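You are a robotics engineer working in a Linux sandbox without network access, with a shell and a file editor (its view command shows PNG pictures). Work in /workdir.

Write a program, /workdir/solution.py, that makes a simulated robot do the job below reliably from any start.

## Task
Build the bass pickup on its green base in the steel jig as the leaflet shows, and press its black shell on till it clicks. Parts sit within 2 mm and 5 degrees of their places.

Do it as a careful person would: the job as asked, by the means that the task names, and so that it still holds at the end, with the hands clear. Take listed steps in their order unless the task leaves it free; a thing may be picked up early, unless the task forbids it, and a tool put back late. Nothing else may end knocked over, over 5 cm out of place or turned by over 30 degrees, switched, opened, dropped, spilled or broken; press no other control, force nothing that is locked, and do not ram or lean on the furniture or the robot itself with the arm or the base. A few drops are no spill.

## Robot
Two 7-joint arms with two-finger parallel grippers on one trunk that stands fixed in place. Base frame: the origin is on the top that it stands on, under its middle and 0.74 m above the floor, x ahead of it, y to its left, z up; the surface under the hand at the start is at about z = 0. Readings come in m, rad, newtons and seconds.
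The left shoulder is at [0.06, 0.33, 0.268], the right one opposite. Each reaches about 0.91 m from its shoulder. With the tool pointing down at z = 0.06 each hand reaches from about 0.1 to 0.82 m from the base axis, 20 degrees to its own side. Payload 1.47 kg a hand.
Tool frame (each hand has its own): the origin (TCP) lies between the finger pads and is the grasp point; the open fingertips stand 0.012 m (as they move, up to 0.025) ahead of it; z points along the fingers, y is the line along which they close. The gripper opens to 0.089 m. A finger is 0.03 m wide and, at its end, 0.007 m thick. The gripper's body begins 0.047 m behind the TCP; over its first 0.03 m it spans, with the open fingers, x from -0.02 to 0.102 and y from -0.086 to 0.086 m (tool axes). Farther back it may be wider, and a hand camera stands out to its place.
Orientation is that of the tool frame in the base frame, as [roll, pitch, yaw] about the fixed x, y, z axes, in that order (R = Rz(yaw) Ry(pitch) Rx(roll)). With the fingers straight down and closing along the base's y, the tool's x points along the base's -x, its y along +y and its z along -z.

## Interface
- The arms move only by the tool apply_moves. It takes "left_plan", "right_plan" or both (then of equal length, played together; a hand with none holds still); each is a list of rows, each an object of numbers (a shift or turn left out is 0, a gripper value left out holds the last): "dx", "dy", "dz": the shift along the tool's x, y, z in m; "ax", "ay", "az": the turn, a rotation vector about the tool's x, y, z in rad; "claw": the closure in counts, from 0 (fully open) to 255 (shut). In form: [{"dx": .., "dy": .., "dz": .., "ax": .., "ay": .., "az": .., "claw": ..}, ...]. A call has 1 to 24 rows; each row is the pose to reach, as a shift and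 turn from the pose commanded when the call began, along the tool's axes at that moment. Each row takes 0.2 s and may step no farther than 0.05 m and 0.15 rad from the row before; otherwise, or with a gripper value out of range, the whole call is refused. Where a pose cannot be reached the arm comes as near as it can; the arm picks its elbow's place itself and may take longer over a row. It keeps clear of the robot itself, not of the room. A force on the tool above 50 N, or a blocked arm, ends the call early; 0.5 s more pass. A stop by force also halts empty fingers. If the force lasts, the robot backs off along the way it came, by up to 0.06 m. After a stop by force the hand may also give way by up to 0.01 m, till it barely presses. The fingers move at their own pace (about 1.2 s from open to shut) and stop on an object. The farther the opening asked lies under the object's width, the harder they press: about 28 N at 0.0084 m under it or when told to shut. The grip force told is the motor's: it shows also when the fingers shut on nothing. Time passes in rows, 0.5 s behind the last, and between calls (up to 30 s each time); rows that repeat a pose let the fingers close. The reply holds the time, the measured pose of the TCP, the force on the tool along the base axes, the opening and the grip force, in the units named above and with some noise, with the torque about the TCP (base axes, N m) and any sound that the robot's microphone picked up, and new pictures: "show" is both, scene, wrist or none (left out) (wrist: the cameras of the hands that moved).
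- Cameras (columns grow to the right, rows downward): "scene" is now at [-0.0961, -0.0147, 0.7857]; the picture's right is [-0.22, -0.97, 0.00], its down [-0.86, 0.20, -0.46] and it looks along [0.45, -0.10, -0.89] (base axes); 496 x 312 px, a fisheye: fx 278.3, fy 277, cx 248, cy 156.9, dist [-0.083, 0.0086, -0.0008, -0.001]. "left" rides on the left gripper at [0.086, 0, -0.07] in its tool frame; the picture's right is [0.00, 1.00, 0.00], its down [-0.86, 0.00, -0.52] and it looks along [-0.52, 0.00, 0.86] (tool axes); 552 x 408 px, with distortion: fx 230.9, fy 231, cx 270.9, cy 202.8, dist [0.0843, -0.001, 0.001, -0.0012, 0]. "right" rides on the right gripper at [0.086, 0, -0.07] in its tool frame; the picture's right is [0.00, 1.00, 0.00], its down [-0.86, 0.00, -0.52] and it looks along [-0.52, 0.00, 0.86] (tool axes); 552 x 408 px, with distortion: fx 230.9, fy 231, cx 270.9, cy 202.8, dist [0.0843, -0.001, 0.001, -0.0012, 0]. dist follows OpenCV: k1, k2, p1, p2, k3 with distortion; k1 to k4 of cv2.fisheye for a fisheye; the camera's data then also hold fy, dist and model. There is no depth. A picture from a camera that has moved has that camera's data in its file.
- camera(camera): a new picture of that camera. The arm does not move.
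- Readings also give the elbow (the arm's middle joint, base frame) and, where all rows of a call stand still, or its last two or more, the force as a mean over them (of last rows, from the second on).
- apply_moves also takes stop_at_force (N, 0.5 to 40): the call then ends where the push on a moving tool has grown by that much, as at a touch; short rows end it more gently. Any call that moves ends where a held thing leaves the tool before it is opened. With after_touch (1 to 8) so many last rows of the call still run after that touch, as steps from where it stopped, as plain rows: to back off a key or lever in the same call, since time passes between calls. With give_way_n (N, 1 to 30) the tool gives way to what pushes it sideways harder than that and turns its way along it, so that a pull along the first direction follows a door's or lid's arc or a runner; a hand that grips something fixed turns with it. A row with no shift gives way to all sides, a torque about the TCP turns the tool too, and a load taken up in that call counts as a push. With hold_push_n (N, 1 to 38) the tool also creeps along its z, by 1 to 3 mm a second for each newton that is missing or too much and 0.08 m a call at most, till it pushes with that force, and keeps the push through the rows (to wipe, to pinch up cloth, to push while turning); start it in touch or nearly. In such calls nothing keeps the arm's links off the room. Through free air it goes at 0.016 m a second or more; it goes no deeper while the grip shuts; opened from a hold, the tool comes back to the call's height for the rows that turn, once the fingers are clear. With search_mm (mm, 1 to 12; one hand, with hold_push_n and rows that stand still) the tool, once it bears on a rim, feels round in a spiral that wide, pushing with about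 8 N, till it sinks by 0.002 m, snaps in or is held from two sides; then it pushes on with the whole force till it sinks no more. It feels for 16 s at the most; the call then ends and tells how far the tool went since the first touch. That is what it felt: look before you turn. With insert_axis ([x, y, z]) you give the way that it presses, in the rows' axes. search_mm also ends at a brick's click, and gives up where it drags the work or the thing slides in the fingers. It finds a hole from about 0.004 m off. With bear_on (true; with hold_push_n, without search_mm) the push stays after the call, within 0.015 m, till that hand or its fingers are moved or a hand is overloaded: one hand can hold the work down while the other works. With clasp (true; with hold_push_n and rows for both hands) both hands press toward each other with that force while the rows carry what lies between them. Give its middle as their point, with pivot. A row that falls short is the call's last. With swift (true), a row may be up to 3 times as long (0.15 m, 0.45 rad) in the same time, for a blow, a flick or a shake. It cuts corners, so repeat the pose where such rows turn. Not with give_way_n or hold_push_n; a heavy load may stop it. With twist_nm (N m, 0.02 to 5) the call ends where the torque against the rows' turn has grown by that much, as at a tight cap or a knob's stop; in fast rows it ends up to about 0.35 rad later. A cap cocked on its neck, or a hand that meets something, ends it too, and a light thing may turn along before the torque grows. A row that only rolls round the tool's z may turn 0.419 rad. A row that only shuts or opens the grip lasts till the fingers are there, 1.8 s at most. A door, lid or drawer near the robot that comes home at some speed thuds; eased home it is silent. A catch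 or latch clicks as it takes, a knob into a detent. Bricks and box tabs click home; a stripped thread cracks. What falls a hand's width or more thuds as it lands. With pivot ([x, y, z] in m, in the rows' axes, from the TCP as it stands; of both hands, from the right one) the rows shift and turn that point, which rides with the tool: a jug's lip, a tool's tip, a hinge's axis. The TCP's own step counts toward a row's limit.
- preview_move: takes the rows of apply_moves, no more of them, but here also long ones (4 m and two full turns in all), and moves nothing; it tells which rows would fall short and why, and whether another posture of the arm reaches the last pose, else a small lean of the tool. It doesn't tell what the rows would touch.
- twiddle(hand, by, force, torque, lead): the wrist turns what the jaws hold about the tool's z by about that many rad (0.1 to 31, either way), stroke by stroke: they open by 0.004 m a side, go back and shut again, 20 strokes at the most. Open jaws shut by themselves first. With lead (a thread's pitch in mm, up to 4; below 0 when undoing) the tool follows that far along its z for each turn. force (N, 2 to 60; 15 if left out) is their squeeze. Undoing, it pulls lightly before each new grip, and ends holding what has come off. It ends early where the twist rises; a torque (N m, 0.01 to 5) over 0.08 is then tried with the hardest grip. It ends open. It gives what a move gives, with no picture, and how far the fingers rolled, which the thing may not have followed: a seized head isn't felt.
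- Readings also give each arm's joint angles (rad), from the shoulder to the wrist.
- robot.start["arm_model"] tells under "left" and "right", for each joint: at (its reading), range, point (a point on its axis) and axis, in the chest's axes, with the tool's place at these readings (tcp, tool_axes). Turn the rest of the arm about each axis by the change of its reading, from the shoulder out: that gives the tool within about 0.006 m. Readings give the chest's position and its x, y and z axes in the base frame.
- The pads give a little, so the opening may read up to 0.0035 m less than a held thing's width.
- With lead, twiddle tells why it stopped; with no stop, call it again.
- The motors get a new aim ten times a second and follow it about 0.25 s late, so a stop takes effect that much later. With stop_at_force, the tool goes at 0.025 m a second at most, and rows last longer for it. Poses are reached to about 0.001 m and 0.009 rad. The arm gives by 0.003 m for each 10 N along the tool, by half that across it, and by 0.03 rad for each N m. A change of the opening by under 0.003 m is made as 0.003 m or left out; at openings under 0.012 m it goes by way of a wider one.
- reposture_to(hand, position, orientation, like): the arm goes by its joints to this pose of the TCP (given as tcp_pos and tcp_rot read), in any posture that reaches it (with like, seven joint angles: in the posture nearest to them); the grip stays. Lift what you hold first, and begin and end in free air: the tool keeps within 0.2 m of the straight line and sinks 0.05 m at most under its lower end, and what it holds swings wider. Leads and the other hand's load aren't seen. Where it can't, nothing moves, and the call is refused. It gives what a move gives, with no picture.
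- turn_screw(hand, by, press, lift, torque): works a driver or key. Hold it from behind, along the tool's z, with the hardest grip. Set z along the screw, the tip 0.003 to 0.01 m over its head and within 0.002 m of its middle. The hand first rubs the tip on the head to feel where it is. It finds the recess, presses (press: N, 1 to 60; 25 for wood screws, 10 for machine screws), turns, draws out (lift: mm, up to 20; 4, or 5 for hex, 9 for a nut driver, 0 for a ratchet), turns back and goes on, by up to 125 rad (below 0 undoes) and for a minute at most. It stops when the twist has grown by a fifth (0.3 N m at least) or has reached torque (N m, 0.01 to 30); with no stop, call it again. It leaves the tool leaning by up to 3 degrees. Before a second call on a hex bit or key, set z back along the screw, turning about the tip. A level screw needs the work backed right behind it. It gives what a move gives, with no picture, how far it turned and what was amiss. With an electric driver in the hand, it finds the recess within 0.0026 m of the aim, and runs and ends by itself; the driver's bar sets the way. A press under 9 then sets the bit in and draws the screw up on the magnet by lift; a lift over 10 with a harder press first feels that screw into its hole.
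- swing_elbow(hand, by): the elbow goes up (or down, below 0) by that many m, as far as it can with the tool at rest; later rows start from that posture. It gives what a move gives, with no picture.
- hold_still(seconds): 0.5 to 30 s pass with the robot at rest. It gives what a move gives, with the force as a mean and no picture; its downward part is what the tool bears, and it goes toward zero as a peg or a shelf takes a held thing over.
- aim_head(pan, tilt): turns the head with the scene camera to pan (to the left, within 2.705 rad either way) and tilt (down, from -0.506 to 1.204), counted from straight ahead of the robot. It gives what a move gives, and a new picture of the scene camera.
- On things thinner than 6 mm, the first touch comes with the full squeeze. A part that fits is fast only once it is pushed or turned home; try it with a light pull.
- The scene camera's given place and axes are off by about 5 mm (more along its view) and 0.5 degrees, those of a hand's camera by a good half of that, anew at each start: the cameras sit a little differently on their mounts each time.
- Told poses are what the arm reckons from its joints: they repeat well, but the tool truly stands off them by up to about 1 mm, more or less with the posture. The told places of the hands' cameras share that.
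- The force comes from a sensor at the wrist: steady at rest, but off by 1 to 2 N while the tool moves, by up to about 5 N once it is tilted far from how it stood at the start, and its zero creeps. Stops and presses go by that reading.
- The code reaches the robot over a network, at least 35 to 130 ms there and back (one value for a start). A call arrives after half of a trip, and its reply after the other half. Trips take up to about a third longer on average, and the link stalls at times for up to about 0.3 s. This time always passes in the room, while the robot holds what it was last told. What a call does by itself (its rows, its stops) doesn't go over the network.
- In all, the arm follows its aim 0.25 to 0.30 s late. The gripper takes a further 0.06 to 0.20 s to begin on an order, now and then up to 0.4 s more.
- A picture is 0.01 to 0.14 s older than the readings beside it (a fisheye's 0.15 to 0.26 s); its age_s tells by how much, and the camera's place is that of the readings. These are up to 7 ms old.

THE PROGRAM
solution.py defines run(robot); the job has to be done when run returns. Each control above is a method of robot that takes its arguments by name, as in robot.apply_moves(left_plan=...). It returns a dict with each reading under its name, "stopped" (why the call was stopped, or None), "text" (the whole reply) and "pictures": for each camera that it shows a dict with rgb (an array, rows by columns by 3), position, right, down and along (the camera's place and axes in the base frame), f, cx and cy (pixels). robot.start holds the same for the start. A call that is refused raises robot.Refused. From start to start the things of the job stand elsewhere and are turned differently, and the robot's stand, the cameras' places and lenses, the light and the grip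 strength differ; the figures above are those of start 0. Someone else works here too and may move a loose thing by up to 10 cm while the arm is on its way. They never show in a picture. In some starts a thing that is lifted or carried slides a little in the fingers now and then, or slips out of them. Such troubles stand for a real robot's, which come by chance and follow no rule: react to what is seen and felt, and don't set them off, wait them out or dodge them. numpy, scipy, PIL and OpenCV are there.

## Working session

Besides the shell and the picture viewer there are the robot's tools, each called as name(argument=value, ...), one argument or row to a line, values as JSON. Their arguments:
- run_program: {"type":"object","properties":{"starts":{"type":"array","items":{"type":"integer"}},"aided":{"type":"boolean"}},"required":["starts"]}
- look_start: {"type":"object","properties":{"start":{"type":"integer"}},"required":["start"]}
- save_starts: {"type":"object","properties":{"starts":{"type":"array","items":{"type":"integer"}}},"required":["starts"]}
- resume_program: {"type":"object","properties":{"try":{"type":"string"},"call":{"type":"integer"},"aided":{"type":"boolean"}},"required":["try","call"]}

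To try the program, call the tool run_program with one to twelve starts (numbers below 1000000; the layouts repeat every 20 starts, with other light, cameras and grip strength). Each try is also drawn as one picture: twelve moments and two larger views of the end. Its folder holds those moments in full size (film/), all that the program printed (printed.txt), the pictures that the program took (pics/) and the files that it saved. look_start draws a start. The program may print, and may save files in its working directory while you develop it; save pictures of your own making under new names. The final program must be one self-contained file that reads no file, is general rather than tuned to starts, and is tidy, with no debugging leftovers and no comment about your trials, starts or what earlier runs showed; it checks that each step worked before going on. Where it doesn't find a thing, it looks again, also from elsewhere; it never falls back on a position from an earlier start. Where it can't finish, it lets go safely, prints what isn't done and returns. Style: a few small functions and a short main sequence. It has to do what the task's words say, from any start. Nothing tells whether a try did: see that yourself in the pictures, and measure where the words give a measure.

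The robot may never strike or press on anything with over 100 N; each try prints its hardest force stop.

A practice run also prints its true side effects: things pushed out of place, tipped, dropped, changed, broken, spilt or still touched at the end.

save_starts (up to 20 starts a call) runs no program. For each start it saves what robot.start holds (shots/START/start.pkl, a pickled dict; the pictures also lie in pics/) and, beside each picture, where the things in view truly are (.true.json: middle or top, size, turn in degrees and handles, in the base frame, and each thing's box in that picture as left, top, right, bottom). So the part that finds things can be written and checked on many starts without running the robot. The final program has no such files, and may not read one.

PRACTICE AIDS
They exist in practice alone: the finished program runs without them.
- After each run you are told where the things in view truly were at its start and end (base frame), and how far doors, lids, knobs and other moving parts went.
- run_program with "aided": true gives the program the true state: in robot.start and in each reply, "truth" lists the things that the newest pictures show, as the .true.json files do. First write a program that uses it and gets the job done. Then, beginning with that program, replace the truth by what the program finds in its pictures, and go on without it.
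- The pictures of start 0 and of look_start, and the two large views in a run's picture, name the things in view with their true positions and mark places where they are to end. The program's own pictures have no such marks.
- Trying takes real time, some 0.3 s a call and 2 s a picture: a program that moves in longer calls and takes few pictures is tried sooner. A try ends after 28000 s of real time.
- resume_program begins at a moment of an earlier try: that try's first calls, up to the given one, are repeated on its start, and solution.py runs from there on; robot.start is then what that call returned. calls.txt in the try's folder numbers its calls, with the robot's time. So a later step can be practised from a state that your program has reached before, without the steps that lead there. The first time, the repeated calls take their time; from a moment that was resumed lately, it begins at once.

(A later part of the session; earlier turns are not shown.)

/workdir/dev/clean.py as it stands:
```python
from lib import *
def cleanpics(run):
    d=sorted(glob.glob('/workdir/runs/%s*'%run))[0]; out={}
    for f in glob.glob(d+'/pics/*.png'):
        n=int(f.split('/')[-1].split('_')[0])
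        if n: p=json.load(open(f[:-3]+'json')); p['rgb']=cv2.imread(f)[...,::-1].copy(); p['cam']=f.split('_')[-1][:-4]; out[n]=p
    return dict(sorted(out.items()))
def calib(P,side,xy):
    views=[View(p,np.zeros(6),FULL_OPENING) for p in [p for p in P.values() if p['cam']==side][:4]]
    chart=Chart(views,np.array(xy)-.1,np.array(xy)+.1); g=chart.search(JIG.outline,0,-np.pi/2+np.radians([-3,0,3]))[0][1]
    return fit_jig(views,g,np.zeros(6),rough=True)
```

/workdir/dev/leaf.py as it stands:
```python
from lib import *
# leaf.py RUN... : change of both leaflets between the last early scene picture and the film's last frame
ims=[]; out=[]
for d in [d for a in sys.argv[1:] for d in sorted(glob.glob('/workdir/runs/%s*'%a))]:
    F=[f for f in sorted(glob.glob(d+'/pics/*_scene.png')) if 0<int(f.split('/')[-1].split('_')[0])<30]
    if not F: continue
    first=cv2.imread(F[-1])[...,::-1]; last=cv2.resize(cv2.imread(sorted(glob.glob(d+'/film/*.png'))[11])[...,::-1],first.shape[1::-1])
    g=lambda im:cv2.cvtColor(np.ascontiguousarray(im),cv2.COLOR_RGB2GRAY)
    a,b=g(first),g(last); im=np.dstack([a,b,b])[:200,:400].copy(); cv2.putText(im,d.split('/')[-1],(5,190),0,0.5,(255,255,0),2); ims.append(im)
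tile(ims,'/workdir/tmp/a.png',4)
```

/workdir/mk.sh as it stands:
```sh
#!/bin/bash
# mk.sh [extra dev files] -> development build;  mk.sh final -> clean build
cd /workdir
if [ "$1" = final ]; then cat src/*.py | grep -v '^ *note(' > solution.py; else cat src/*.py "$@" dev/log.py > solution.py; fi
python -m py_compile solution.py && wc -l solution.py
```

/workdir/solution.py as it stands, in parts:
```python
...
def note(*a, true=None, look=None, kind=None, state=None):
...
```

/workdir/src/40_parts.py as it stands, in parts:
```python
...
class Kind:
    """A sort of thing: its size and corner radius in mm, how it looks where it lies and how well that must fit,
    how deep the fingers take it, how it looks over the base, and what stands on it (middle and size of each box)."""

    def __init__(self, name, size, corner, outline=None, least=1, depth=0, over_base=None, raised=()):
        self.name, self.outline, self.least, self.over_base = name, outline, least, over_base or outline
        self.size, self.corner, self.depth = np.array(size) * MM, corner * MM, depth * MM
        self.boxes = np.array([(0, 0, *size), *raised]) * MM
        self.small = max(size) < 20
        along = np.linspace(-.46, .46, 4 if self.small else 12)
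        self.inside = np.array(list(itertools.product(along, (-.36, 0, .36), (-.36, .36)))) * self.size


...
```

```bash
cd /workdir; grep -h FINAL runs/064_*/log.txt | cut -c1-200; grep -h -A1 -E "DROP" runs/064_*/log.txt | grep DROP | wc -l; for s in 108 109 111; do grep -E "DROP|shows|stray|!!|STEP" runs/064_start$s/log.txt | sed 's/TRUE/T/; s/the fingers/f/' | cut -c1-120 | head -34; echo; done
```

```text
364 FINAL ((ferr [-0.0 -0.6 18.9] 0) (keep [0.0 -11.6 18.8] 0) (keep [1.0 12.4 18.9] 0))
399 FINAL ((ferr [-0.1 0.6 18.7] 0) (keep [-0.2 13.6 18.8] 0) (keep [-1.0 -10.4 18.7] 0))
324 FINAL ((ferr [2.5 -0.2 18.5] 0) (keep [1.4 -12.2 18.5] 0) (keep [1.6 11.8 18.6] 0))
392 FINAL ((ferr [1.1 -0.5 18.7] 0) (keep [1.1 -12.5 18.7] 0) (keep [0.2 12.5 18.8] 0))
622 FINAL ((ferr [0.5 -0.9 18.1] 0) (keep [1.5 -12.9 18.0] 0) (keep [1.5 12.1 18.1] 0))
376 FINAL ((ferr [-0.6 0.6 18.9] 0) (keep [-1.6 12.6 18.9] 180) (keep [-1.6 -11.4 18.9] 0))
17
54 STEP 0 keeper bar
70 !! the keeper bar is not in f
82   shows 0 0.03 T [160.8 -54.1 -12.3] yaw -52 tilt 161
82   stray keeper bar <212.9 -62.9 0.8|0.0 -2.2 80.1> -0.01 T [281.3 -71.7 -9.5] yaw -42 tilt 161
116   shows 0 1.00 T [-0.3 -1.3 0.2] yaw -0 tilt 0
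120 STEP 1 keeper bar
157 DROP <8.3 12.6 33.6|0.1 -0.0 178.8>
158 !! dropped on purpose
170   shows 1 0.03 T [-8.4 12.2 0.2] yaw -1 tilt 3
170   stray keeper bar <289.6 33.3 17.8|0.0 0.6 88.5> 0.75 T [-0.3 -1.4 -2.8] yaw 0 tilt 3
179 !! f missed the keeper bar
191   shows 1 0.02 T [-8.4 12.2 0.2] yaw -2 tilt 3
191   stray keeper bar <289.9 35.8 17.7|-0.0 -0.9 -91.8> 0.75 T [2.7 1.1 -2.8] yaw -0 tilt 3
200 !! f missed the keeper bar
212   shows 1 0.02 T [-8.4 13.2 0.2] yaw -0 tilt 3
212   stray keeper bar <289.5 36.7 17.8|0.0 0.8 -90.5> 0.74 T [3.7 0.5 -2.7] yaw 0 tilt 3
224   shows 1 0.03 T [-2.4 24.2 0.2] yaw -0 tilt 0
224   stray keeper bar <292.4 0.7 16.3|0.0 7.6 -83.3> 0.43 T [3.3 -2.9 1.1] yaw -7 tilt 0
245   shows 1 0.03 T [-1.4 24.2 0.2] yaw -0 tilt 0
245   stray keeper bar <213.3 -64.2 0.7|0.0 2.4 -102.4> -0.01 T [-116.3 41.8 9.5] yaw 12 tilt 0
276   shows 1 1.00 T [-0.5 -1.0 0.2] yaw -0 tilt 0
280 STEP 2 ferrite bar
295 DROP <-20.9 1.8 22.7|-0.2 -0.0 176.1>
296 !! dropped on purpose
308   shows 2 0.10 T [20.7 -1.2 3.2] yaw -5 tilt 0
308   stray ferrite bar <291.0 62.6 18.1|0.0 3.6 -94.3> 0.73 T [0.5 1.0 -0.0] yaw -1 tilt 0
317 !! f missed the ferrite bar
329   shows 2 0.17 T [23.7 0.8 3.2] yaw -3 tilt 0
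329   stray ferrite bar <289.9 65.8 17.6|0.0 -3.7 89.1> 0.73 T [-0.7 -0.2 0.5] yaw -2 tilt 0
353   shows 2 0.10
353   stray ferrite bar <278.3 44.6 22.8|0.0 -0.5 89.9> 0.13
381   shows 2 1.00 T [-1.2 -0.2 0.2] yaw -0 tilt 0

58 STEP 0 keeper bar
72 DROP <7.9 -12.8 33.9|0.1 -0.2 178.3>
73 !! dropped on purpose
85   shows 0 0.10 T [-9.5 2.9 2.5] yaw -27 tilt 0
85   stray keeper bar <279.1 -65.2 16.9|0.0 1.0 -114.1> 0.68 T [4.3 -0.4 1.2] yaw -3 tilt 0
106   shows 0 0.05 T [121.5 95.9 -15.7] yaw -24 tilt 0
106   stray keeper bar <214.4 45.3 0.6|0.0 -2.5 -77.8> -0.00 T [-22.7 -26.2 0.4] yaw -36 tilt 0
124 !! the keeper bar is not in f
137   shows 0 0.04 T [121.5 95.9 -15.7] yaw -24 tilt 0
137   stray keeper bar <214.5 47.1 0.5|0.0 -2.5 -74.5> -0.00 T [-22.5 -25.4 0.5] yaw -39 tilt 0
212 !! f met something beside the keeper bar on its edge
228   shows 0 0.04 T [125.5 -55.1 -15.2] yaw 74 tilt 90
228   stray keeper bar <214.4 45.2 0.7|-0.0 -3.1 -77.9> -0.00 T [-22.8 -26.2 0.5] yaw -36 tilt 0
261 !! f met something beside the keeper bar on its edge
276   shows 0 0.03 T [121.5 95.9 -15.7] yaw -24 tilt 0
276   stray keeper bar <214.7 46.0 0.8|-0.0 -3.3 -78.9> -0.00 T [-21.6 -27.0 0.4] yaw -35 tilt 0
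337 !! the keeper bar is not in f
350   shows 0 0.05 T [130.5 -5.1 -15.3] yaw 77 tilt 0
350   stray keeper bar <214.4 47.3 0.6|0.0 -2.6 -74.9> -0.00 T [-22.1 -25.5 0.4] yaw -39 tilt 0
384   shows 0 1.00 T [-1.1 1.4 -0.5] yaw -0 tilt 0
388 STEP 1 keeper bar
403 DROP <14.2 11.6 34.0|-0.0 0.1 178.3>
404 !! dropped on purpose
416   shows 1 0.04 T [-13.7 1.4 -0.4] yaw -1 tilt 19
416   stray keeper bar <303.2 -74.0 26.9|0.0 -16.9 -91.0> 0.75 T [-4.4 -0.3 -11.1] yaw 0 tilt 19
436   shows 1 0.02 T [-0.6 25.4 -0.5] yaw -0 tilt 0
436   stray keeper bar <307.3 45.1 7.4|0.0 12.2 113.0> 0.07 T [-85.4 67.1 -10.7] yaw -23 tilt 0
465   shows 1 1.00 T [-1.6 0.6 -0.4] yaw -0 tilt 0
469 STEP 2 ferrite bar
484 DROP <11.5 1.5 22.9|0.1 -0.1 179.0>
485 !! dropped on purpose
497   shows 2 0.44 T [-11.2 0.2 2.5] yaw -1 tilt 0
497   stray ferrite bar <292.8 -69.8 19.7|0.0 3.8 91.5> 0.74 T [-1.0 0.9 -1.8] yaw -2 tilt 0
506 !! f missed the ferrite bar

57 STEP 0 keeper bar
71 DROP <20.0 -11.7 34.5|0.2 -0.0 175.1>
72 !! dropped on purpose
84   shows 0 0.03 T [-16.3 29.4 -2.7] yaw -5 tilt 180
84   stray keeper bar <247.5 -27.9 13.2|-0.0 0.1 -95.1> 0.61 T [-1.0 1.4 -1.2] yaw 0 tilt 180
104   shows 0 0.02
104   stray keeper bar <317.4 96.3 13.7|0.0 2.4 -89.8> 0.07
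138   shows 0 1.00
142 STEP 1 keeper bar
157 DROP <6.3 12.4 33.5|0.2 0.1 179.7>
158 !! dropped on purpose
170   shows 1 0.69 T [-5.3 -1.0 0.4] yaw 1 tilt 163
181   stray keeper bar <302.4 -16.4 23.7|-0.0 -11.7 -87.6> 0.77 T [-2.1 0.7 -8.5] yaw -1 tilt 163
201   shows 1 0.00 T [0.8 24.0 0.4] yaw -0 tilt 0
201   stray keeper bar <212.9 91.7 0.8|0.0 -3.0 -75.0> -0.00 T [115.6 36.6 8.2] yaw -15 tilt 0
234   shows 1 1.00 T [1.7 -2.4 0.5] yaw -1 tilt 180
238 STEP 2 ferrite bar
253 DROP <14.5 -0.5 22.2|0.1 0.1 -179.1>
254 !! dropped on purpose
266   shows 2 0.04 T [-13.5 0.8 3.4] yaw 1 tilt 0
266   stray ferrite bar <290.3 -24.3 17.0|0.0 1.7 92.3> 0.74 T [0.2 0.3 1.0] yaw -1 tilt 0
275 !! f missed the ferrite bar
287   shows 2 0.04 T [-12.6 -1.2 0.4] yaw -0 tilt 3
287   stray ferrite bar <290.6 -23.8 16.9|0.0 -2.3 -87.9> 0.74 T [-0.8 1.4 -1.8] yaw -2 tilt 3
308   shows 2 0.03 T [150.7 128.4 -14.8] yaw 1 tilt 0
308   stray ferrite bar <218.0 89.3 0.8|0.0 -4.0 -81.4> -0.02 T [-58.3 -47.8 3.3] yaw -8 tilt 0
341   shows 2 1.00 T [1.0 -0.8 0.4] yaw 0 tilt 3
353   shows 2 1.00 T [2.0 0.2 0.4] yaw 0 tilt 3
365   shows 2 1.00 T [-1.0 0.2 0.4] yaw 0 tilt 0
```

```bash
cd /workdir; ./mk.sh final; grep -c "note(" solution.py; awk 'length>140' solution.py | wc -l; cp solution.py tmp/solution_065.py
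```

```text
1570 solution.py
0
0
```

run_program(
  starts=[183,184,185,186,187,188,189,190,191,192,193,194],
)

```text
start 183: the program ran to its end; ended at 985 s after 564 calls; force stops 0; side effects: none; picture: runs/065_start183/film.png
truly, at the start (base frame, m): ferrite bar middle [0.195, 0.208, 0.018], turned -112.0 degrees; keeper bar middle [0.247, 0.187, 0.018], turned -112.0 degrees; keeper bar middle [0.298, 0.167, 0.018], turned -112.0 degrees; pickup coil middle [0.096, -0.152, 0.006], turned -82.0 degrees; pickup coil middle [0.342, 0.04, 0.006], turned -132.0 degrees; pole piece middle [0.34, -0.107, 0.008], turned 85.0 degrees; pole piece middle [0.334, -0.056, 0.008], turned -114.0 degrees; pole piece middle [0.527, -0.186, 0.008], turned -15.0 degrees; pole piece middle [0.434, -0.223, 0.008], turned -159.0 degrees; pole piece middle [0.435, -0.356, 0.008], turned 177.0 degrees; pole piece middle [0.531, -0.258, 0.008], turned -1.0 degrees; pickup shell middle [0.259, -0.294, 0.011], turned -108.0 degrees; leaflet middle [0.563, 0.056, 0.133], turned -95.0 degrees; pole stand middle [0.366, -0.21, 0.006], turned -90.0 degrees; ribbed board middle [0.247, 0.187, 0.007], turned -112.0 degrees; pickup base middle [0.241, -0.01, 0.023], turned -90.0 degrees
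truly, at the end (base frame, m): keeper bar middle [0.229, -0.01, 0.018], turned -90.0 degrees; keeper bar middle [0.253, -0.01, 0.018], turned 90.0 degrees; pickup coil middle [0.253, -0.01, 0.028], turned -90.0 degrees; pole piece middle [0.253, -0.001, 0.03], turned 170.0 degrees; pole piece middle [0.23, -0.001, 0.03], turned -18.0 degrees; pole piece middle [0.253, -0.02, 0.03], turned -64.0 degrees; pickup shell middle [0.241, -0.01, 0.026], turned -91.0 degrees; scrap tray middle [0.316, 0.41, 0.014], turned -90.0 degrees; pole stand middle [0.366, -0.21, 0.006], turned -90.0 degrees; leaflet middle [0.59, 0.61, 0.133], turned -90.0 degrees

start 184: the program ran to its end; ended at 995 s after 573 calls; force stops 0; side effects: none; picture: runs/065_start184/film.png
truly, at the start (base frame, m): ferrite bar middle [0.274, 0.149, 0.018], turned -108.0 degrees; keeper bar middle [0.327, 0.132, 0.018], turned -108.0 degrees; keeper bar middle [0.379, 0.116, 0.018], turned -108.0 degrees; pickup coil middle [0.234, -0.168, 0.006], turned -4.0 degrees; pickup coil middle [0.132, 0.004, 0.006], turned -76.0 degrees; pole piece middle [0.466, -0.355, 0.008], turned 15.0 degrees; pole piece middle [0.459, -0.452, 0.008], turned -163.0 degrees; pole piece middle [0.336, -0.158, 0.008], turned 41.0 degrees; pole piece middle [0.419, 0.027, 0.008], turned 178.0 degrees; pole piece middle [0.317, -0.214, 0.008], turned -159.0 degrees; pickup shell middle [0.385, -0.061, 0.011], turned -91.0 degrees; leaflet middle [0.623, -0.068, 0.133], turned -89.0 degrees; pickup base middle [0.291, -0.06, 0.023], turned -90.0 degrees; ribbed board middle [0.327, 0.132, 0.007], turned -108.0 degrees; pole stand middle [0.416, -0.26, 0.006], turned -90.0 degrees
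truly, at the end (base frame, m): keeper bar middle [0.279, -0.059, 0.018], turned 90.0 degrees; pickup coil middle [0.302, -0.059, 0.028], turned -90.0 degrees; pickup coil middle [0.279, -0.059, 0.028], turned -90.0 degrees; pole piece middle [0.279, -0.069, 0.03], turned 178.0 degrees; pole piece middle [0.302, -0.031, 0.03], turned 77.0 degrees; pole piece middle [0.279, -0.05, 0.03], turned 106.0 degrees; pickup shell middle [0.291, -0.059, 0.026], turned -89.0 degrees; chrome plate middle [0.366, 0.56, 0.035], turned -90.0 degrees; rusty plate middle [0.366, 0.75, 0.019], turned 0.0 degrees; pole stand middle [0.416, -0.26, 0.006], turned -90.0 degrees; plate rest middle [0.366, 0.75, 0.009], turned -90.0 degrees; scrap tray middle [0.366, 0.36, 0.014], turned -90.0 degrees; leaflet middle [0.623, -0.068, 0.133], turned -89.0 degrees

start 185: the program ran to its end; ended at 1083 s after 675 calls; force stops 0; side effects: none; picture: runs/065_start185/film.png
truly, at the start (base frame, m): ferrite bar middle [0.176, 0.283, 0.018], turned -119.0 degrees; keeper bar middle [0.224, 0.256, 0.018], turned -119.0 degrees; keeper bar middle [0.272, 0.229, 0.018], turned -119.0 degrees; pickup coil middle [0.102, -0.046, 0.006], turned 59.0 degrees; pickup coil middle [0.249, -0.177, 0.006], turned 15.0 degrees; pole piece middle [0.219, 0.134, 0.008], turned 22.0 degrees; pole piece middle [0.338, -0.019, 0.008], turned -127.0 degrees; pole piece middle [0.346, -0.266, 0.008], turned 49.0 degrees; pole piece middle [0.244, -0.067, 0.008], turned 84.0 degrees; pickup shell middle [0.385, 0.076, 0.011], turned 136.0 degrees; leaflet middle [0.567, 0.012, 0.133], turned -89.0 degrees; ribbed board middle [0.224, 0.256, 0.007], turned -119.0 degrees; pole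 stand middle [0.366, -0.16, 0.006], turned -90.0 degrees; scrap tray middle [0.316, 0.46, 0.014], turned -90.0 degrees; pickup base middle [0.241, 0.04, 0.023], turned -90.0 degrees; dome knob middle [0.316, 0.608, 0.053], turned -90.0 degrees
truly, at the end (base frame, m): ferrite bar middle [0.242, 0.041, 0.018], turned 90.0 degrees; pickup coil middle [0.23, 0.04, 0.028], turned -90.0 degrees; pickup coil middle [0.254, 0.04, 0.028], turned 90.0 degrees; pole piece middle [0.23, 0.069, 0.03], turned 16.0 degrees; pole piece middle [0.254, 0.03, 0.03], turned -46.0 degrees; pole piece middle [0.23, 0.012, 0.03], turned -75.0 degrees; pole piece middle [0.23, 0.05, 0.03], turned 166.0 degrees; pole piece middle [0.254, 0.049, 0.03], turned 88.0 degrees; pickup shell middle [0.242, 0.04, 0.026], turned 90.0 degrees; scrap tray middle [0.316, 0.46, 0.014], turned -90.0 degrees; rusty plate middle [0.316, 0.85, 0.019], turned 0.0 degrees; plate rest middle [0.316, 0.85, 0.009], turned -90.0 degrees; pole stand middle [0.366, -0.16, 0.006], turned -90.0 degrees; leaflet middle [0.59, 0.66, 0.133], turned -90.0 degrees
the keeper bar is not in the fingers
the coil is no longer under the hand

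start 186: the program ran to its end; ended at 896 s after 538 calls; force stops 0; side effects: none; picture: runs/065_start186/film.png
truly, at the start (base frame, m): ferrite bar middle [0.309, 0.161, 0.018], turned -78.0 degrees; keeper bar middle [0.363, 0.173, 0.018], turned -78.0 degrees; keeper bar middle [0.417, 0.184, 0.018], turned -78.0 degrees; pickup coil middle [0.279, -0.215, 0.006], turned 77.0 degrees; pickup coil middle [0.189, -0.084, 0.006], turned -122.0 degrees; pole piece middle [0.305, -0.315, 0.008], turned -75.0 degrees; pole piece middle [0.297, -0.135, 0.008], turned 176.0 degrees; pole piece middle [0.357, -0.117, 0.008], turned -50.0 degrees; pole piece middle [0.364, -0.027, 0.008], turned 24.0 degrees; pole piece middle [0.467, -0.33, 0.008], turned -110.0 degrees; pickup shell middle [0.421, -0.006, 0.011], turned 103.0 degrees; pole stand middle [0.416, -0.21, 0.006], turned -90.0 degrees; leaflet middle [0.599, -0.053, 0.133], turned -96.0 degrees; pickup base middle [0.291, -0.01, 0.023], turned -90.0 degrees; ribbed board middle [0.363, 0.173, 0.007], turned -78.0 degrees
truly, at the end (base frame, m): ferrite bar middle [0.291, -0.009, 0.018], turned 90.0 degrees; keeper bar middle [0.303, -0.009, 0.018], turned 90.0 degrees; keeper bar middle [0.279, -0.009, 0.018], turned 90.0 degrees; pickup coil middle [0.279, -0.009, 0.028], turned -90.0 degrees; pole piece middle [0.28, 0.0, 0.03], turned -143.0 degrees; pole piece middle [0.279, -0.038, 0.03], turned 46.0 degrees; pole piece middle [0.303, 0.0, 0.03], turned 108.0 degrees; pickup shell middle [0.291, -0.009, 0.026], turned -90.0 degrees; pole stand middle [0.416, -0.21, 0.006], turned -90.0 degrees; scrap tray middle [0.366, 0.41, 0.014], turned -90.0 degrees; leaflet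 middle [0.599, -0.053, 0.133], turned -96.0 degrees

start 187: the program ran to its end; ended at 881 s after 536 calls; force stops 0; side effects: none; picture: runs/065_start187/film.png
truly, at the start (base frame, m): ferrite bar middle [0.262, 0.15, 0.018], turned -82.0 degrees; keeper bar middle [0.316, 0.158, 0.018], turned -82.0 degrees; keeper bar middle [0.371, 0.165, 0.018], turned -82.0 degrees; pickup coil middle [0.438, -0.078, 0.006], turned -7.0 degrees; pickup coil middle [0.413, 0.046, 0.006], turned 14.0 degrees; pole piece middle [0.482, -0.181, 0.008], turned -103.0 degrees; pole piece middle [0.483, 0.067, 0.008], turned 116.0 degrees; pole piece middle [0.238, -0.094, 0.008], turned 104.0 degrees; pole piece middle [0.367, -0.049, 0.008], turned -31.0 degrees; pole piece middle [0.322, -0.268, 0.008], turned -11.0 degrees; pickup shell middle [0.251, -0.174, 0.011], turned 42.0 degrees; pole stand middle [0.416, -0.21, 0.006], turned -90.0 degrees; ribbed board middle [0.316, 0.158, 0.007], turned -82.0 degrees; pickup base middle [0.291, -0.01, 0.023], turned -90.0 degrees; leaflet middle [0.619, -0.031, 0.133], turned -88.0 degrees
truly, at the end (base frame, m): pickup coil middle [0.303, -0.009, 0.028], turned -90.0 degrees; pickup coil middle [0.279, -0.01, 0.028], turned -90.0 degrees; pole piece middle [0.28, -0.038, 0.03], turned 168.0 degrees; pole piece middle [0.303, -0.038, 0.03], turned -157.0 degrees; pole piece middle [0.303, 0.019, 0.03], turned -44.0 degrees; pole piece middle [0.303, -0.019, 0.03], turned 150.0 degrees; pole piece middle [0.303, 0.0, 0.03], turned 58.0 degrees; pole piece middle [0.279, -0.019, 0.03], turned 133.0 degrees; pickup shell middle [0.291, -0.009, 0.026], turned 91.0 degrees; rusty plate middle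 [0.366, 0.8, 0.019], turned 0.0 degrees; pole stand middle [0.416, -0.21, 0.006], turned -90.0 degrees; scrap tray middle [0.366, 0.41, 0.014], turned -90.0 degrees

start 188: the program ran to its end; ended at 1191 s after 702 calls; force stops 0; side effects: none; picture: runs/065_start188/film.png
truly, at the start (base frame, m): ferrite bar middle [0.241, 0.278, 0.018], turned -117.0 degrees; keeper bar middle [0.29, 0.254, 0.018], turned -117.0 degrees; keeper bar middle [0.339, 0.229, 0.018], turned -117.0 degrees; pickup coil middle [0.136, -0.002, 0.006], turned -85.0 degrees; pickup coil middle [0.264, -0.21, 0.006], turned -165.0 degrees; pole piece middle [0.356, -0.092, 0.008], turned 33.0 degrees; pole piece middle [0.331, -0.126, 0.008], turned -52.0 degrees; pole piece middle [0.352, -0.243, 0.008], turned -10.0 degrees; pole piece middle [0.481, -0.172, 0.008], turned 105.0 degrees; pole piece middle [0.486, -0.247, 0.008], turned -94.0 degrees; pickup shell middle [0.439, -0.006, 0.011], turned -30.0 degrees; leaflet middle [0.62, 0.103, 0.133], turned -87.0 degrees; ribbed board middle [0.29, 0.254, 0.007], turned -117.0 degrees; pole stand middle [0.416, -0.16, 0.006], turned -90.0 degrees; pickup base middle [0.291, 0.04, 0.023], turned -90.0 degrees; scrap tray middle [0.366, 0.46, 0.014], turned -90.0 degrees
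truly, at the end (base frame, m): ferrite bar middle [0.292, 0.041, 0.018], turned 90.0 degrees; keeper bar middle [0.28, 0.041, 0.018], turned -90.0 degrees; keeper bar middle [0.304, 0.041, 0.018], turned 90.0 degrees; pickup coil middle [0.303, 0.041, 0.028], turned -90.0 degrees; pickup coil middle [0.28, 0.041, 0.028], turned -90.0 degrees; pole piece middle [0.28, 0.031, 0.03], turned 133.0 degrees; pole piece middle [0.28, 0.05, 0.03], turned -76.0 degrees; pole piece middle [0.303, 0.05, 0.03], turned -105.0 degrees; pole piece middle [0.279, 0.069, 0.03], turned -9.0 degrees; pickup shell middle [0.291, 0.041, 0.026], turned -91.0 degrees; scrap tray middle [0.366, 0.46, 0.014], turned -90.0 degrees; pole stand middle [0.416, -0.16, 0.006], turned -90.0 degrees; rusty plate middle [0.366, 0.85, 0.019], turned 0.0 degrees; plate rest middle [0.366, 0.85, 0.009], turned -90.0 degrees
the ferrite bar is not in the fingers
the pole piece is not in the fingers

start 189: the program ran to its end; ended at 876 s after 525 calls; force stops 0; side effects: none; picture: runs/065_start189/film.png
truly, at the start (base frame, m): ferrite bar middle [0.219, 0.189, 0.018], turned -105.0 degrees; keeper bar middle [0.273, 0.175, 0.018], turned -105.0 degrees; keeper bar middle [0.326, 0.161, 0.018], turned -105.0 degrees; pickup coil middle [0.17, -0.053, 0.006], turned -24.0 degrees; pickup coil middle [0.418, -0.379, 0.006], turned -6.0 degrees; pole piece middle [0.403, 0.035, 0.008], turned -56.0 degrees; pole piece middle [0.297, -0.2, 0.008], turned -34.0 degrees; pole piece middle [0.427, -0.094, 0.008], turned 44.0 degrees; pole piece middle [0.415, -0.039, 0.008], turned -41.0 degrees; pole piece middle [0.537, -0.236, 0.008], turned 113.0 degrees; pole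 piece middle [0.337, -0.146, 0.008], turned 3.0 degrees; pole piece middle [0.385, -0.019, 0.008], turned -136.0 degrees; pole piece middle [0.366, 0.022, 0.008], turned 77.0 degrees; pickup shell middle [0.172, -0.235, 0.011], turned 34.0 degrees; pole stand middle [0.416, -0.26, 0.006], turned -90.0 degrees; ribbed board middle [0.273, 0.175, 0.007], turned -105.0 degrees
truly, at the end (base frame, m): keeper bar middle [0.279, -0.059, 0.018], turned 90.0 degrees; pickup coil middle [0.302, -0.059, 0.028], turned 90.0 degrees; pole piece middle [0.279, -0.05, 0.03], turned 74.0 degrees; pole piece middle [0.279, -0.069, 0.03], turned 90.0 degrees; pole piece middle [0.302, -0.05, 0.03], turned 98.0 degrees; pole piece middle [0.302, -0.069, 0.03], turned 5.0 degrees; pole piece middle [0.302, -0.031, 0.03], turned 16.0 degrees; pole piece middle [0.279, -0.031, 0.03], turned -107.0 degrees; pickup shell middle [0.291, -0.059, 0.026], turned 91.0 degrees; chrome plate middle [0.366, 0.56, 0.035], turned -90.0 degrees; pole stand middle [0.416, -0.26, 0.006], turned -90.0 degrees; scrap tray middle [0.366, 0.36, 0.014], turned -90.0 degrees

start 190: the program ran to its end; ended at 978 s after 558 calls; force stops 0; side effects: none; picture: runs/065_start190/film.png
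truly, at the start (base frame, m): ferrite bar middle [0.294, 0.215, 0.018], turned -73.0 degrees; keeper bar middle [0.346, 0.231, 0.018], turned -73.0 degrees; keeper bar middle [0.399, 0.247, 0.018], turned -73.0 degrees; pickup coil middle [0.409, 0.021, 0.006], turned 157.0 degrees; pickup coil middle [0.163, -0.08, 0.006], turned -91.0 degrees; pole piece middle [0.508, -0.222, 0.008], turned -161.0 degrees; pole piece middle [0.304, -0.07, 0.008], turned -103.0 degrees; pole piece middle [0.478, -0.211, 0.008], turned -74.0 degrees; pole piece middle [0.373, -0.042, 0.008], turned -18.0 degrees; pole piece middle [0.514, -0.177, 0.008], turned 29.0 degrees; pickup shell middle [0.163, 0.03, 0.011], turned 106.0 degrees; pole stand middle [0.416, -0.16, 0.006], turned -90.0 degrees; leaflet middle [0.601, 0.083, 0.133], turned -99.0 degrees; pickup base middle [0.291, 0.04, 0.023], turned -90.0 degrees; ribbed board middle [0.346, 0.231, 0.007], turned -73.0 degrees
truly, at the end (base frame, m): keeper bar middle [0.303, 0.041, 0.018], turned 90.0 degrees; pickup coil middle [0.279, 0.04, 0.028], turned 90.0 degrees; pickup coil middle [0.302, 0.04, 0.028], turned -90.0 degrees; pole piece middle [0.279, 0.069, 0.03], turned 158.0 degrees; pole piece middle [0.279, 0.05, 0.03], turned 175.0 degrees; pole piece middle [0.302, 0.05, 0.03], turned -165.0 degrees; pickup shell middle [0.291, 0.04, 0.026], turned 90.0 degrees; dome knob middle [0.366, 0.608, 0.053], turned -90.0 degrees; knurled nut middle [0.366, 0.608, 0.039], turned -90.0 degrees; chrome plate middle [0.366, 0.66, 0.035], turned -90.0 degrees; scrap tray middle [0.366, 0.46, 0.014], turned -90.0 degrees; pole stand middle [0.416, -0.16, 0.006], turned -90.0 degrees; rusty plate middle [0.366,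 0.85, 0.019], turned 0.0 degrees; plate rest middle [0.366, 0.85, 0.009], turned -90.0 degrees

start 191: the program ran to its end; ended at 1011 s after 647 calls; force stops 0; side effects: none; picture: runs/065_start191/film.png
truly, at the start (base frame, m): ferrite bar middle [0.268, 0.154, 0.018], turned -100.0 degrees; keeper bar middle [0.322, 0.145, 0.018], turned -100.0 degrees; keeper bar middle [0.376, 0.135, 0.018], turned -100.0 degrees; pickup coil middle [0.169, -0.055, 0.006], turned -4.0 degrees; pickup coil middle [0.288, -0.202, 0.006], turned -68.0 degrees; pole piece middle [0.357, -0.031, 0.008], turned 138.0 degrees; pole piece middle [0.314, -0.339, 0.008], turned -114.0 degrees; pole piece middle [0.471, -0.031, 0.008], turned -162.0 degrees; pole piece middle [0.308, -0.28, 0.008], turned -143.0 degrees; pole piece middle [0.354, -0.186, 0.008], turned -36.0 degrees; pickup shell middle [0.385, 0.293, 0.011], turned 175.0 degrees; leaflet middle [0.616, -0.068, 0.133], turned -88.0 degrees; ribbed board middle [0.322, 0.145, 0.007], turned -100.0 degrees; pickup base middle [0.291, -0.01, 0.023], turned -90.0 degrees; pole stand middle [0.416, -0.21, 0.006], turned -90.0 degrees
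truly, at the end (base frame, m): pickup coil middle [0.28, -0.009, 0.028], turned 90.0 degrees; pickup coil middle [0.304, -0.009, 0.028], turned -90.0 degrees; pole piece middle [0.304, -0.019, 0.03], turned -135.0 degrees; pole piece middle [0.303, 0.0, 0.03], turned -167.0 degrees; pole piece middle [0.28, -0.019, 0.03], turned -134.0 degrees; pole piece middle [0.28, 0.0, 0.03], turned -165.0 degrees; pickup shell middle [0.292, -0.009, 0.026], turned 91.0 degrees; rusty plate middle [0.366, 0.8, 0.019], turned 0.0 degrees; pole stand middle [0.416, -0.21, 0.006], turned -90.0 degrees; scrap tray middle [0.366, 0.41, 0.014], turned -90.0 degrees; leaflet middle [0.616, -0.068, 0.133], turned -88.0 degrees

start 192: the program ran to its end; ended at 1447 s after 832 calls; force stops 0; side effects: none; picture: runs/065_start192/film.png
truly, at the start (base frame, m): ferrite bar middle [0.198, 0.291, 0.018], turned -111.0 degrees; keeper bar middle [0.25, 0.271, 0.018], turned -111.0 degrees; keeper bar middle [0.301, 0.252, 0.018], turned -111.0 degrees; pickup coil middle [0.206, -0.126, 0.006], turned -122.0 degrees; pickup coil middle [0.157, -0.276, 0.006], turned 8.0 degrees; pole piece middle [0.317, 0.155, 0.008], turned -2.0 degrees; pole piece middle [0.354, 0.019, 0.008], turned 168.0 degrees; pole piece middle [0.191, -0.051, 0.008], turned 7.0 degrees; pole piece middle [0.291, 0.154, 0.008], turned -79.0 degrees; pole piece middle [0.309, -0.294, 0.008], turned 124.0 degrees; pole piece middle [0.282, -0.122, 0.008], turned -135.0 degrees; pole piece middle [0.245, -0.324, 0.008], turned 28.0 degrees; pole piece middle [0.341, -0.234, 0.008], turned -155.0 degrees; pickup shell middle [0.45, 0.006, 0.011], turned 152.0 degrees; pickup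 base middle [0.291, 0.04, 0.023], turned -90.0 degrees; pole stand middle [0.416, -0.16, 0.006], turned -90.0 degrees
truly, at the end (base frame, m): pickup coil middle [0.303, 0.041, 0.028], turned -90.0 degrees; pickup coil middle [0.28, 0.04, 0.028], turned -90.0 degrees; pole piece middle [0.28, 0.031, 0.03], turned -93.0 degrees; pole piece middle [0.303, 0.05, 0.03], turned -102.0 degrees; pole piece middle [0.28, 0.012, 0.03], turned 138.0 degrees; pole piece middle [0.303, 0.069, 0.03], turned -42.0 degrees; pole piece middle [0.303, 0.012, 0.03], turned -106.0 degrees; pole piece middle [0.303, 0.031, 0.03], turned -67.0 degrees; pickup shell middle [0.291, 0.041, 0.026], turned 91.0 degrees; scrap tray middle [0.366, 0.46, 0.014], turned -90.0 degrees; pole stand middle [0.416, -0.16, 0.006], turned -90.0 degrees; rusty plate middle [0.366, 0.85, 0.019], turned 0.0 degrees; plate rest middle [0.366, 0.85, 0.009], turned -90.0 degrees; ribbed board middle [0.25, 0.271, 0.007], turned -111.0 degrees
the coil has shifted in the fingers
the coil is not in the fingers
the pole piece is no longer at [0.316 0.156 0.   ]
the pole piece is no longer under the hand
the lying pole piece is no longer at [0.244 0.025 0.007]
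the pole piece is not in the fingers

start 193: the program ran to its end; ended at 1062 s after 614 calls; force stops 0; side effects: none; picture: runs/065_start193/film.png
truly, at the start (base frame, m): ferrite bar middle [0.169, 0.236, 0.018], turned -106.0 degrees; keeper bar middle [0.222, 0.221, 0.018], turned -106.0 degrees; keeper bar middle [0.275, 0.206, 0.018], turned -106.0 degrees; pickup coil middle [0.109, -0.01, 0.006], turned -5.0 degrees; pickup coil middle [0.326, -0.092, 0.006], turned -170.0 degrees; pole piece middle [0.343, 0.033, 0.008], turned 138.0 degrees; pole piece middle [0.359, 0.178, 0.008], turned 68.0 degrees; pole piece middle [0.27, -0.151, 0.008], turned 93.0 degrees; pickup shell middle [0.399, 0.037, 0.011], turned -99.0 degrees; leaflet middle [0.564, -0.013, 0.133], turned -85.0 degrees; pole stand middle [0.366, -0.21, 0.006], turned -90.0 degrees; pickup base middle [0.241, -0.01, 0.023], turned -90.0 degrees; ribbed board middle [0.222, 0.221, 0.007], turned -106.0 degrees; scrap tray middle [0.316, 0.41, 0.014], turned -90.0 degrees
truly, at the end (base frame, m): keeper bar middle [0.23, -0.009, 0.018], turned 90.0 degrees; keeper bar middle [0.254, -0.009, 0.018], turned -90.0 degrees; pickup coil middle [0.229, -0.009, 0.028], turned 90.0 degrees; pickup coil middle [0.254, -0.009, 0.028], turned -90.0 degrees; pole piece middle [0.23, -0.018, 0.03], turned 165.0 degrees; pole piece middle [0.254, -0.038, 0.03], turned 44.0 degrees; pole piece middle [0.23, 0.001, 0.03], turned -73.0 degrees; pole piece middle [0.23, 0.02, 0.03], turned -134.0 degrees; pole piece middle [0.254, 0.0, 0.03], turned -129.0 degrees; pickup shell middle [0.242, -0.009, 0.026], turned -91.0 degrees; scrap tray middle [0.316, 0.41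, 0.014], turned -90.0 degrees; pole stand middle [0.366, -0.21, 0.006], turned -90.0 degrees; leaflet middle [0.589, 0.61, 0.133], turned -90.0 degrees
the lying pole piece is no longer at [0.234 0.261 0.   ]

start 194: the program ran to its end; ended at 861 s after 517 calls; force stops 0; side effects: none; picture: runs/065_start194/film.png
truly, at the start (base frame, m): ferrite bar middle [0.327, 0.225, 0.018], turned -68.0 degrees; keeper bar middle [0.378, 0.246, 0.018], turned -68.0 degrees; keeper bar middle [0.429, 0.266, 0.018], turned -68.0 degrees; pickup coil middle [0.163, 0.082, 0.006], turned 1.0 degrees; pickup coil middle [0.181, 0.152, 0.006], turned -152.0 degrees; pole piece middle [0.359, -0.089, 0.008], turned -7.0 degrees; pole piece middle [0.446, 0.044, 0.008], turned -71.0 degrees; pole piece middle [0.398, 0.149, 0.008], turned -89.0 degrees; pole piece middle [0.39, -0.024, 0.008], turned -104.0 degrees; pole piece middle [0.292, -0.246, 0.008], turned 163.0 degrees; pickup shell middle [0.169, -0.056, 0.011], turned 70.0 degrees; pole stand middle [0.416, -0.16, 0.006], turned -90.0 degrees; ribbed board middle [0.378, 0.246, 0.007], turned -68.0 degrees; leaflet middle [0.621, 0.054, 0.133], turned -90.0 degrees; pickup base middle [0.291, 0.04, 0.023], turned -90.0 degrees; scrap tray middle [0.366, 0.46, 0.014], turned -90.0 degrees
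truly, at the end (base frame, m): ferrite bar middle [0.291, 0.04, 0.018], turned -90.0 degrees; keeper bar middle [0.303, 0.041, 0.018], turned 90.0 degrees; keeper bar middle [0.279, 0.041, 0.018], turned 90.0 degrees; pickup coil middle [0.279, 0.04, 0.028], turned 90.0 degrees; pickup coil middle [0.303, 0.04, 0.028], turned -91.0 degrees; pole piece middle [0.303, 0.068, 0.03], turned -167.0 degrees; pole piece middle [0.279, 0.069, 0.03], turned -179.0 degrees; pole piece middle [0.303, 0.011, 0.03], turned -135.0 degrees; pickup shell middle [0.291, 0.04, 0.026], turned 89.0 degrees; scrap tray middle [0.366, 0.46, 0.014], turned -90.0 degrees; pole stand middle [0.416, -0.16, 0.006], turned -90.0 degrees; rusty plate middle [0.366, 0.85, 0.019], turned 0.0 degrees
```

```bash
cd /workdir/dev; python ends.py 065; cp ../tmp/a.png ../tmp/ends.png; python leaf.py 065; for d in ../runs/065_*; do echo -n "${d: -3}:$(grep -c -i 'snap' $d/calls.txt) "; done; cat ends.py
```

```text
183:0 184:0 185:0 186:0 187:0 188:0 189:0 190:0 191:0 192:0 193:0 194:0 from clean import *
import os
# ends.py RUN: per try, the jig from above after the bars, before the shell and at the end
ims=[]
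for d in sorted(glob.glob('/workdir/runs/%s_start*'%sys.argv[1])):
    run=os.path.basename(d); P=cleanpics(run)
    R=[p for p in P.values() if p['cam']=='right']; V=[View(p) for p in R[:4]]
    T=[View(p).told@np.linalg.inv(CAMERA) for p in R[:4]]
    met,jig,mount=calib(P,'right',T[3][:2,3])
    goal=carry(frame(jig[:3,3],heading(jig)+np.pi),[-.04,0,.08])
    tops=[]
    for p in R[4:]:
        v=View(p,mount); t=v.told@np.linalg.inv(CAMERA)
        if np.linalg.norm(t[:3,3]-goal)<0.004: tops.append(v)
    def score(v,o,z): 
        return np.mean([fit(o,[v],jig@frame([0,y,z]),[1e-4]*6,reaches=(2,))[1] for y in (-.012,.012)])
    coil=[max(fit(COIL.outline,[v],jig@frame([0,y,.0215]),[5e-4]*3+[1e-3]*3,reaches=(2,))[1] for y in (-.012,.012)) for v in tops]
    first=next(i for i,c in enumerate(coil) if c>0.5)
    dark=[np.median(topv(v,jig,40,20,36,1)) /np.median(v.rgb) for v in tops]
    last=max(i for i,c in enumerate(coil) if c>0.3 and dark[i]>0.8) 
    row=[topv(tops[i],jig,55,34,z,0.42) for i,z in ((first-1,21),(last,34),(-1,37))]
    im=np.ascontiguousarray(np.hstack(row)); cv2.putText(im,run[-3:],(5,18),0,0.6,(255,255,0),2); ims.append(im)
tile(ims,'/workdir/tmp/a.png',2)
```

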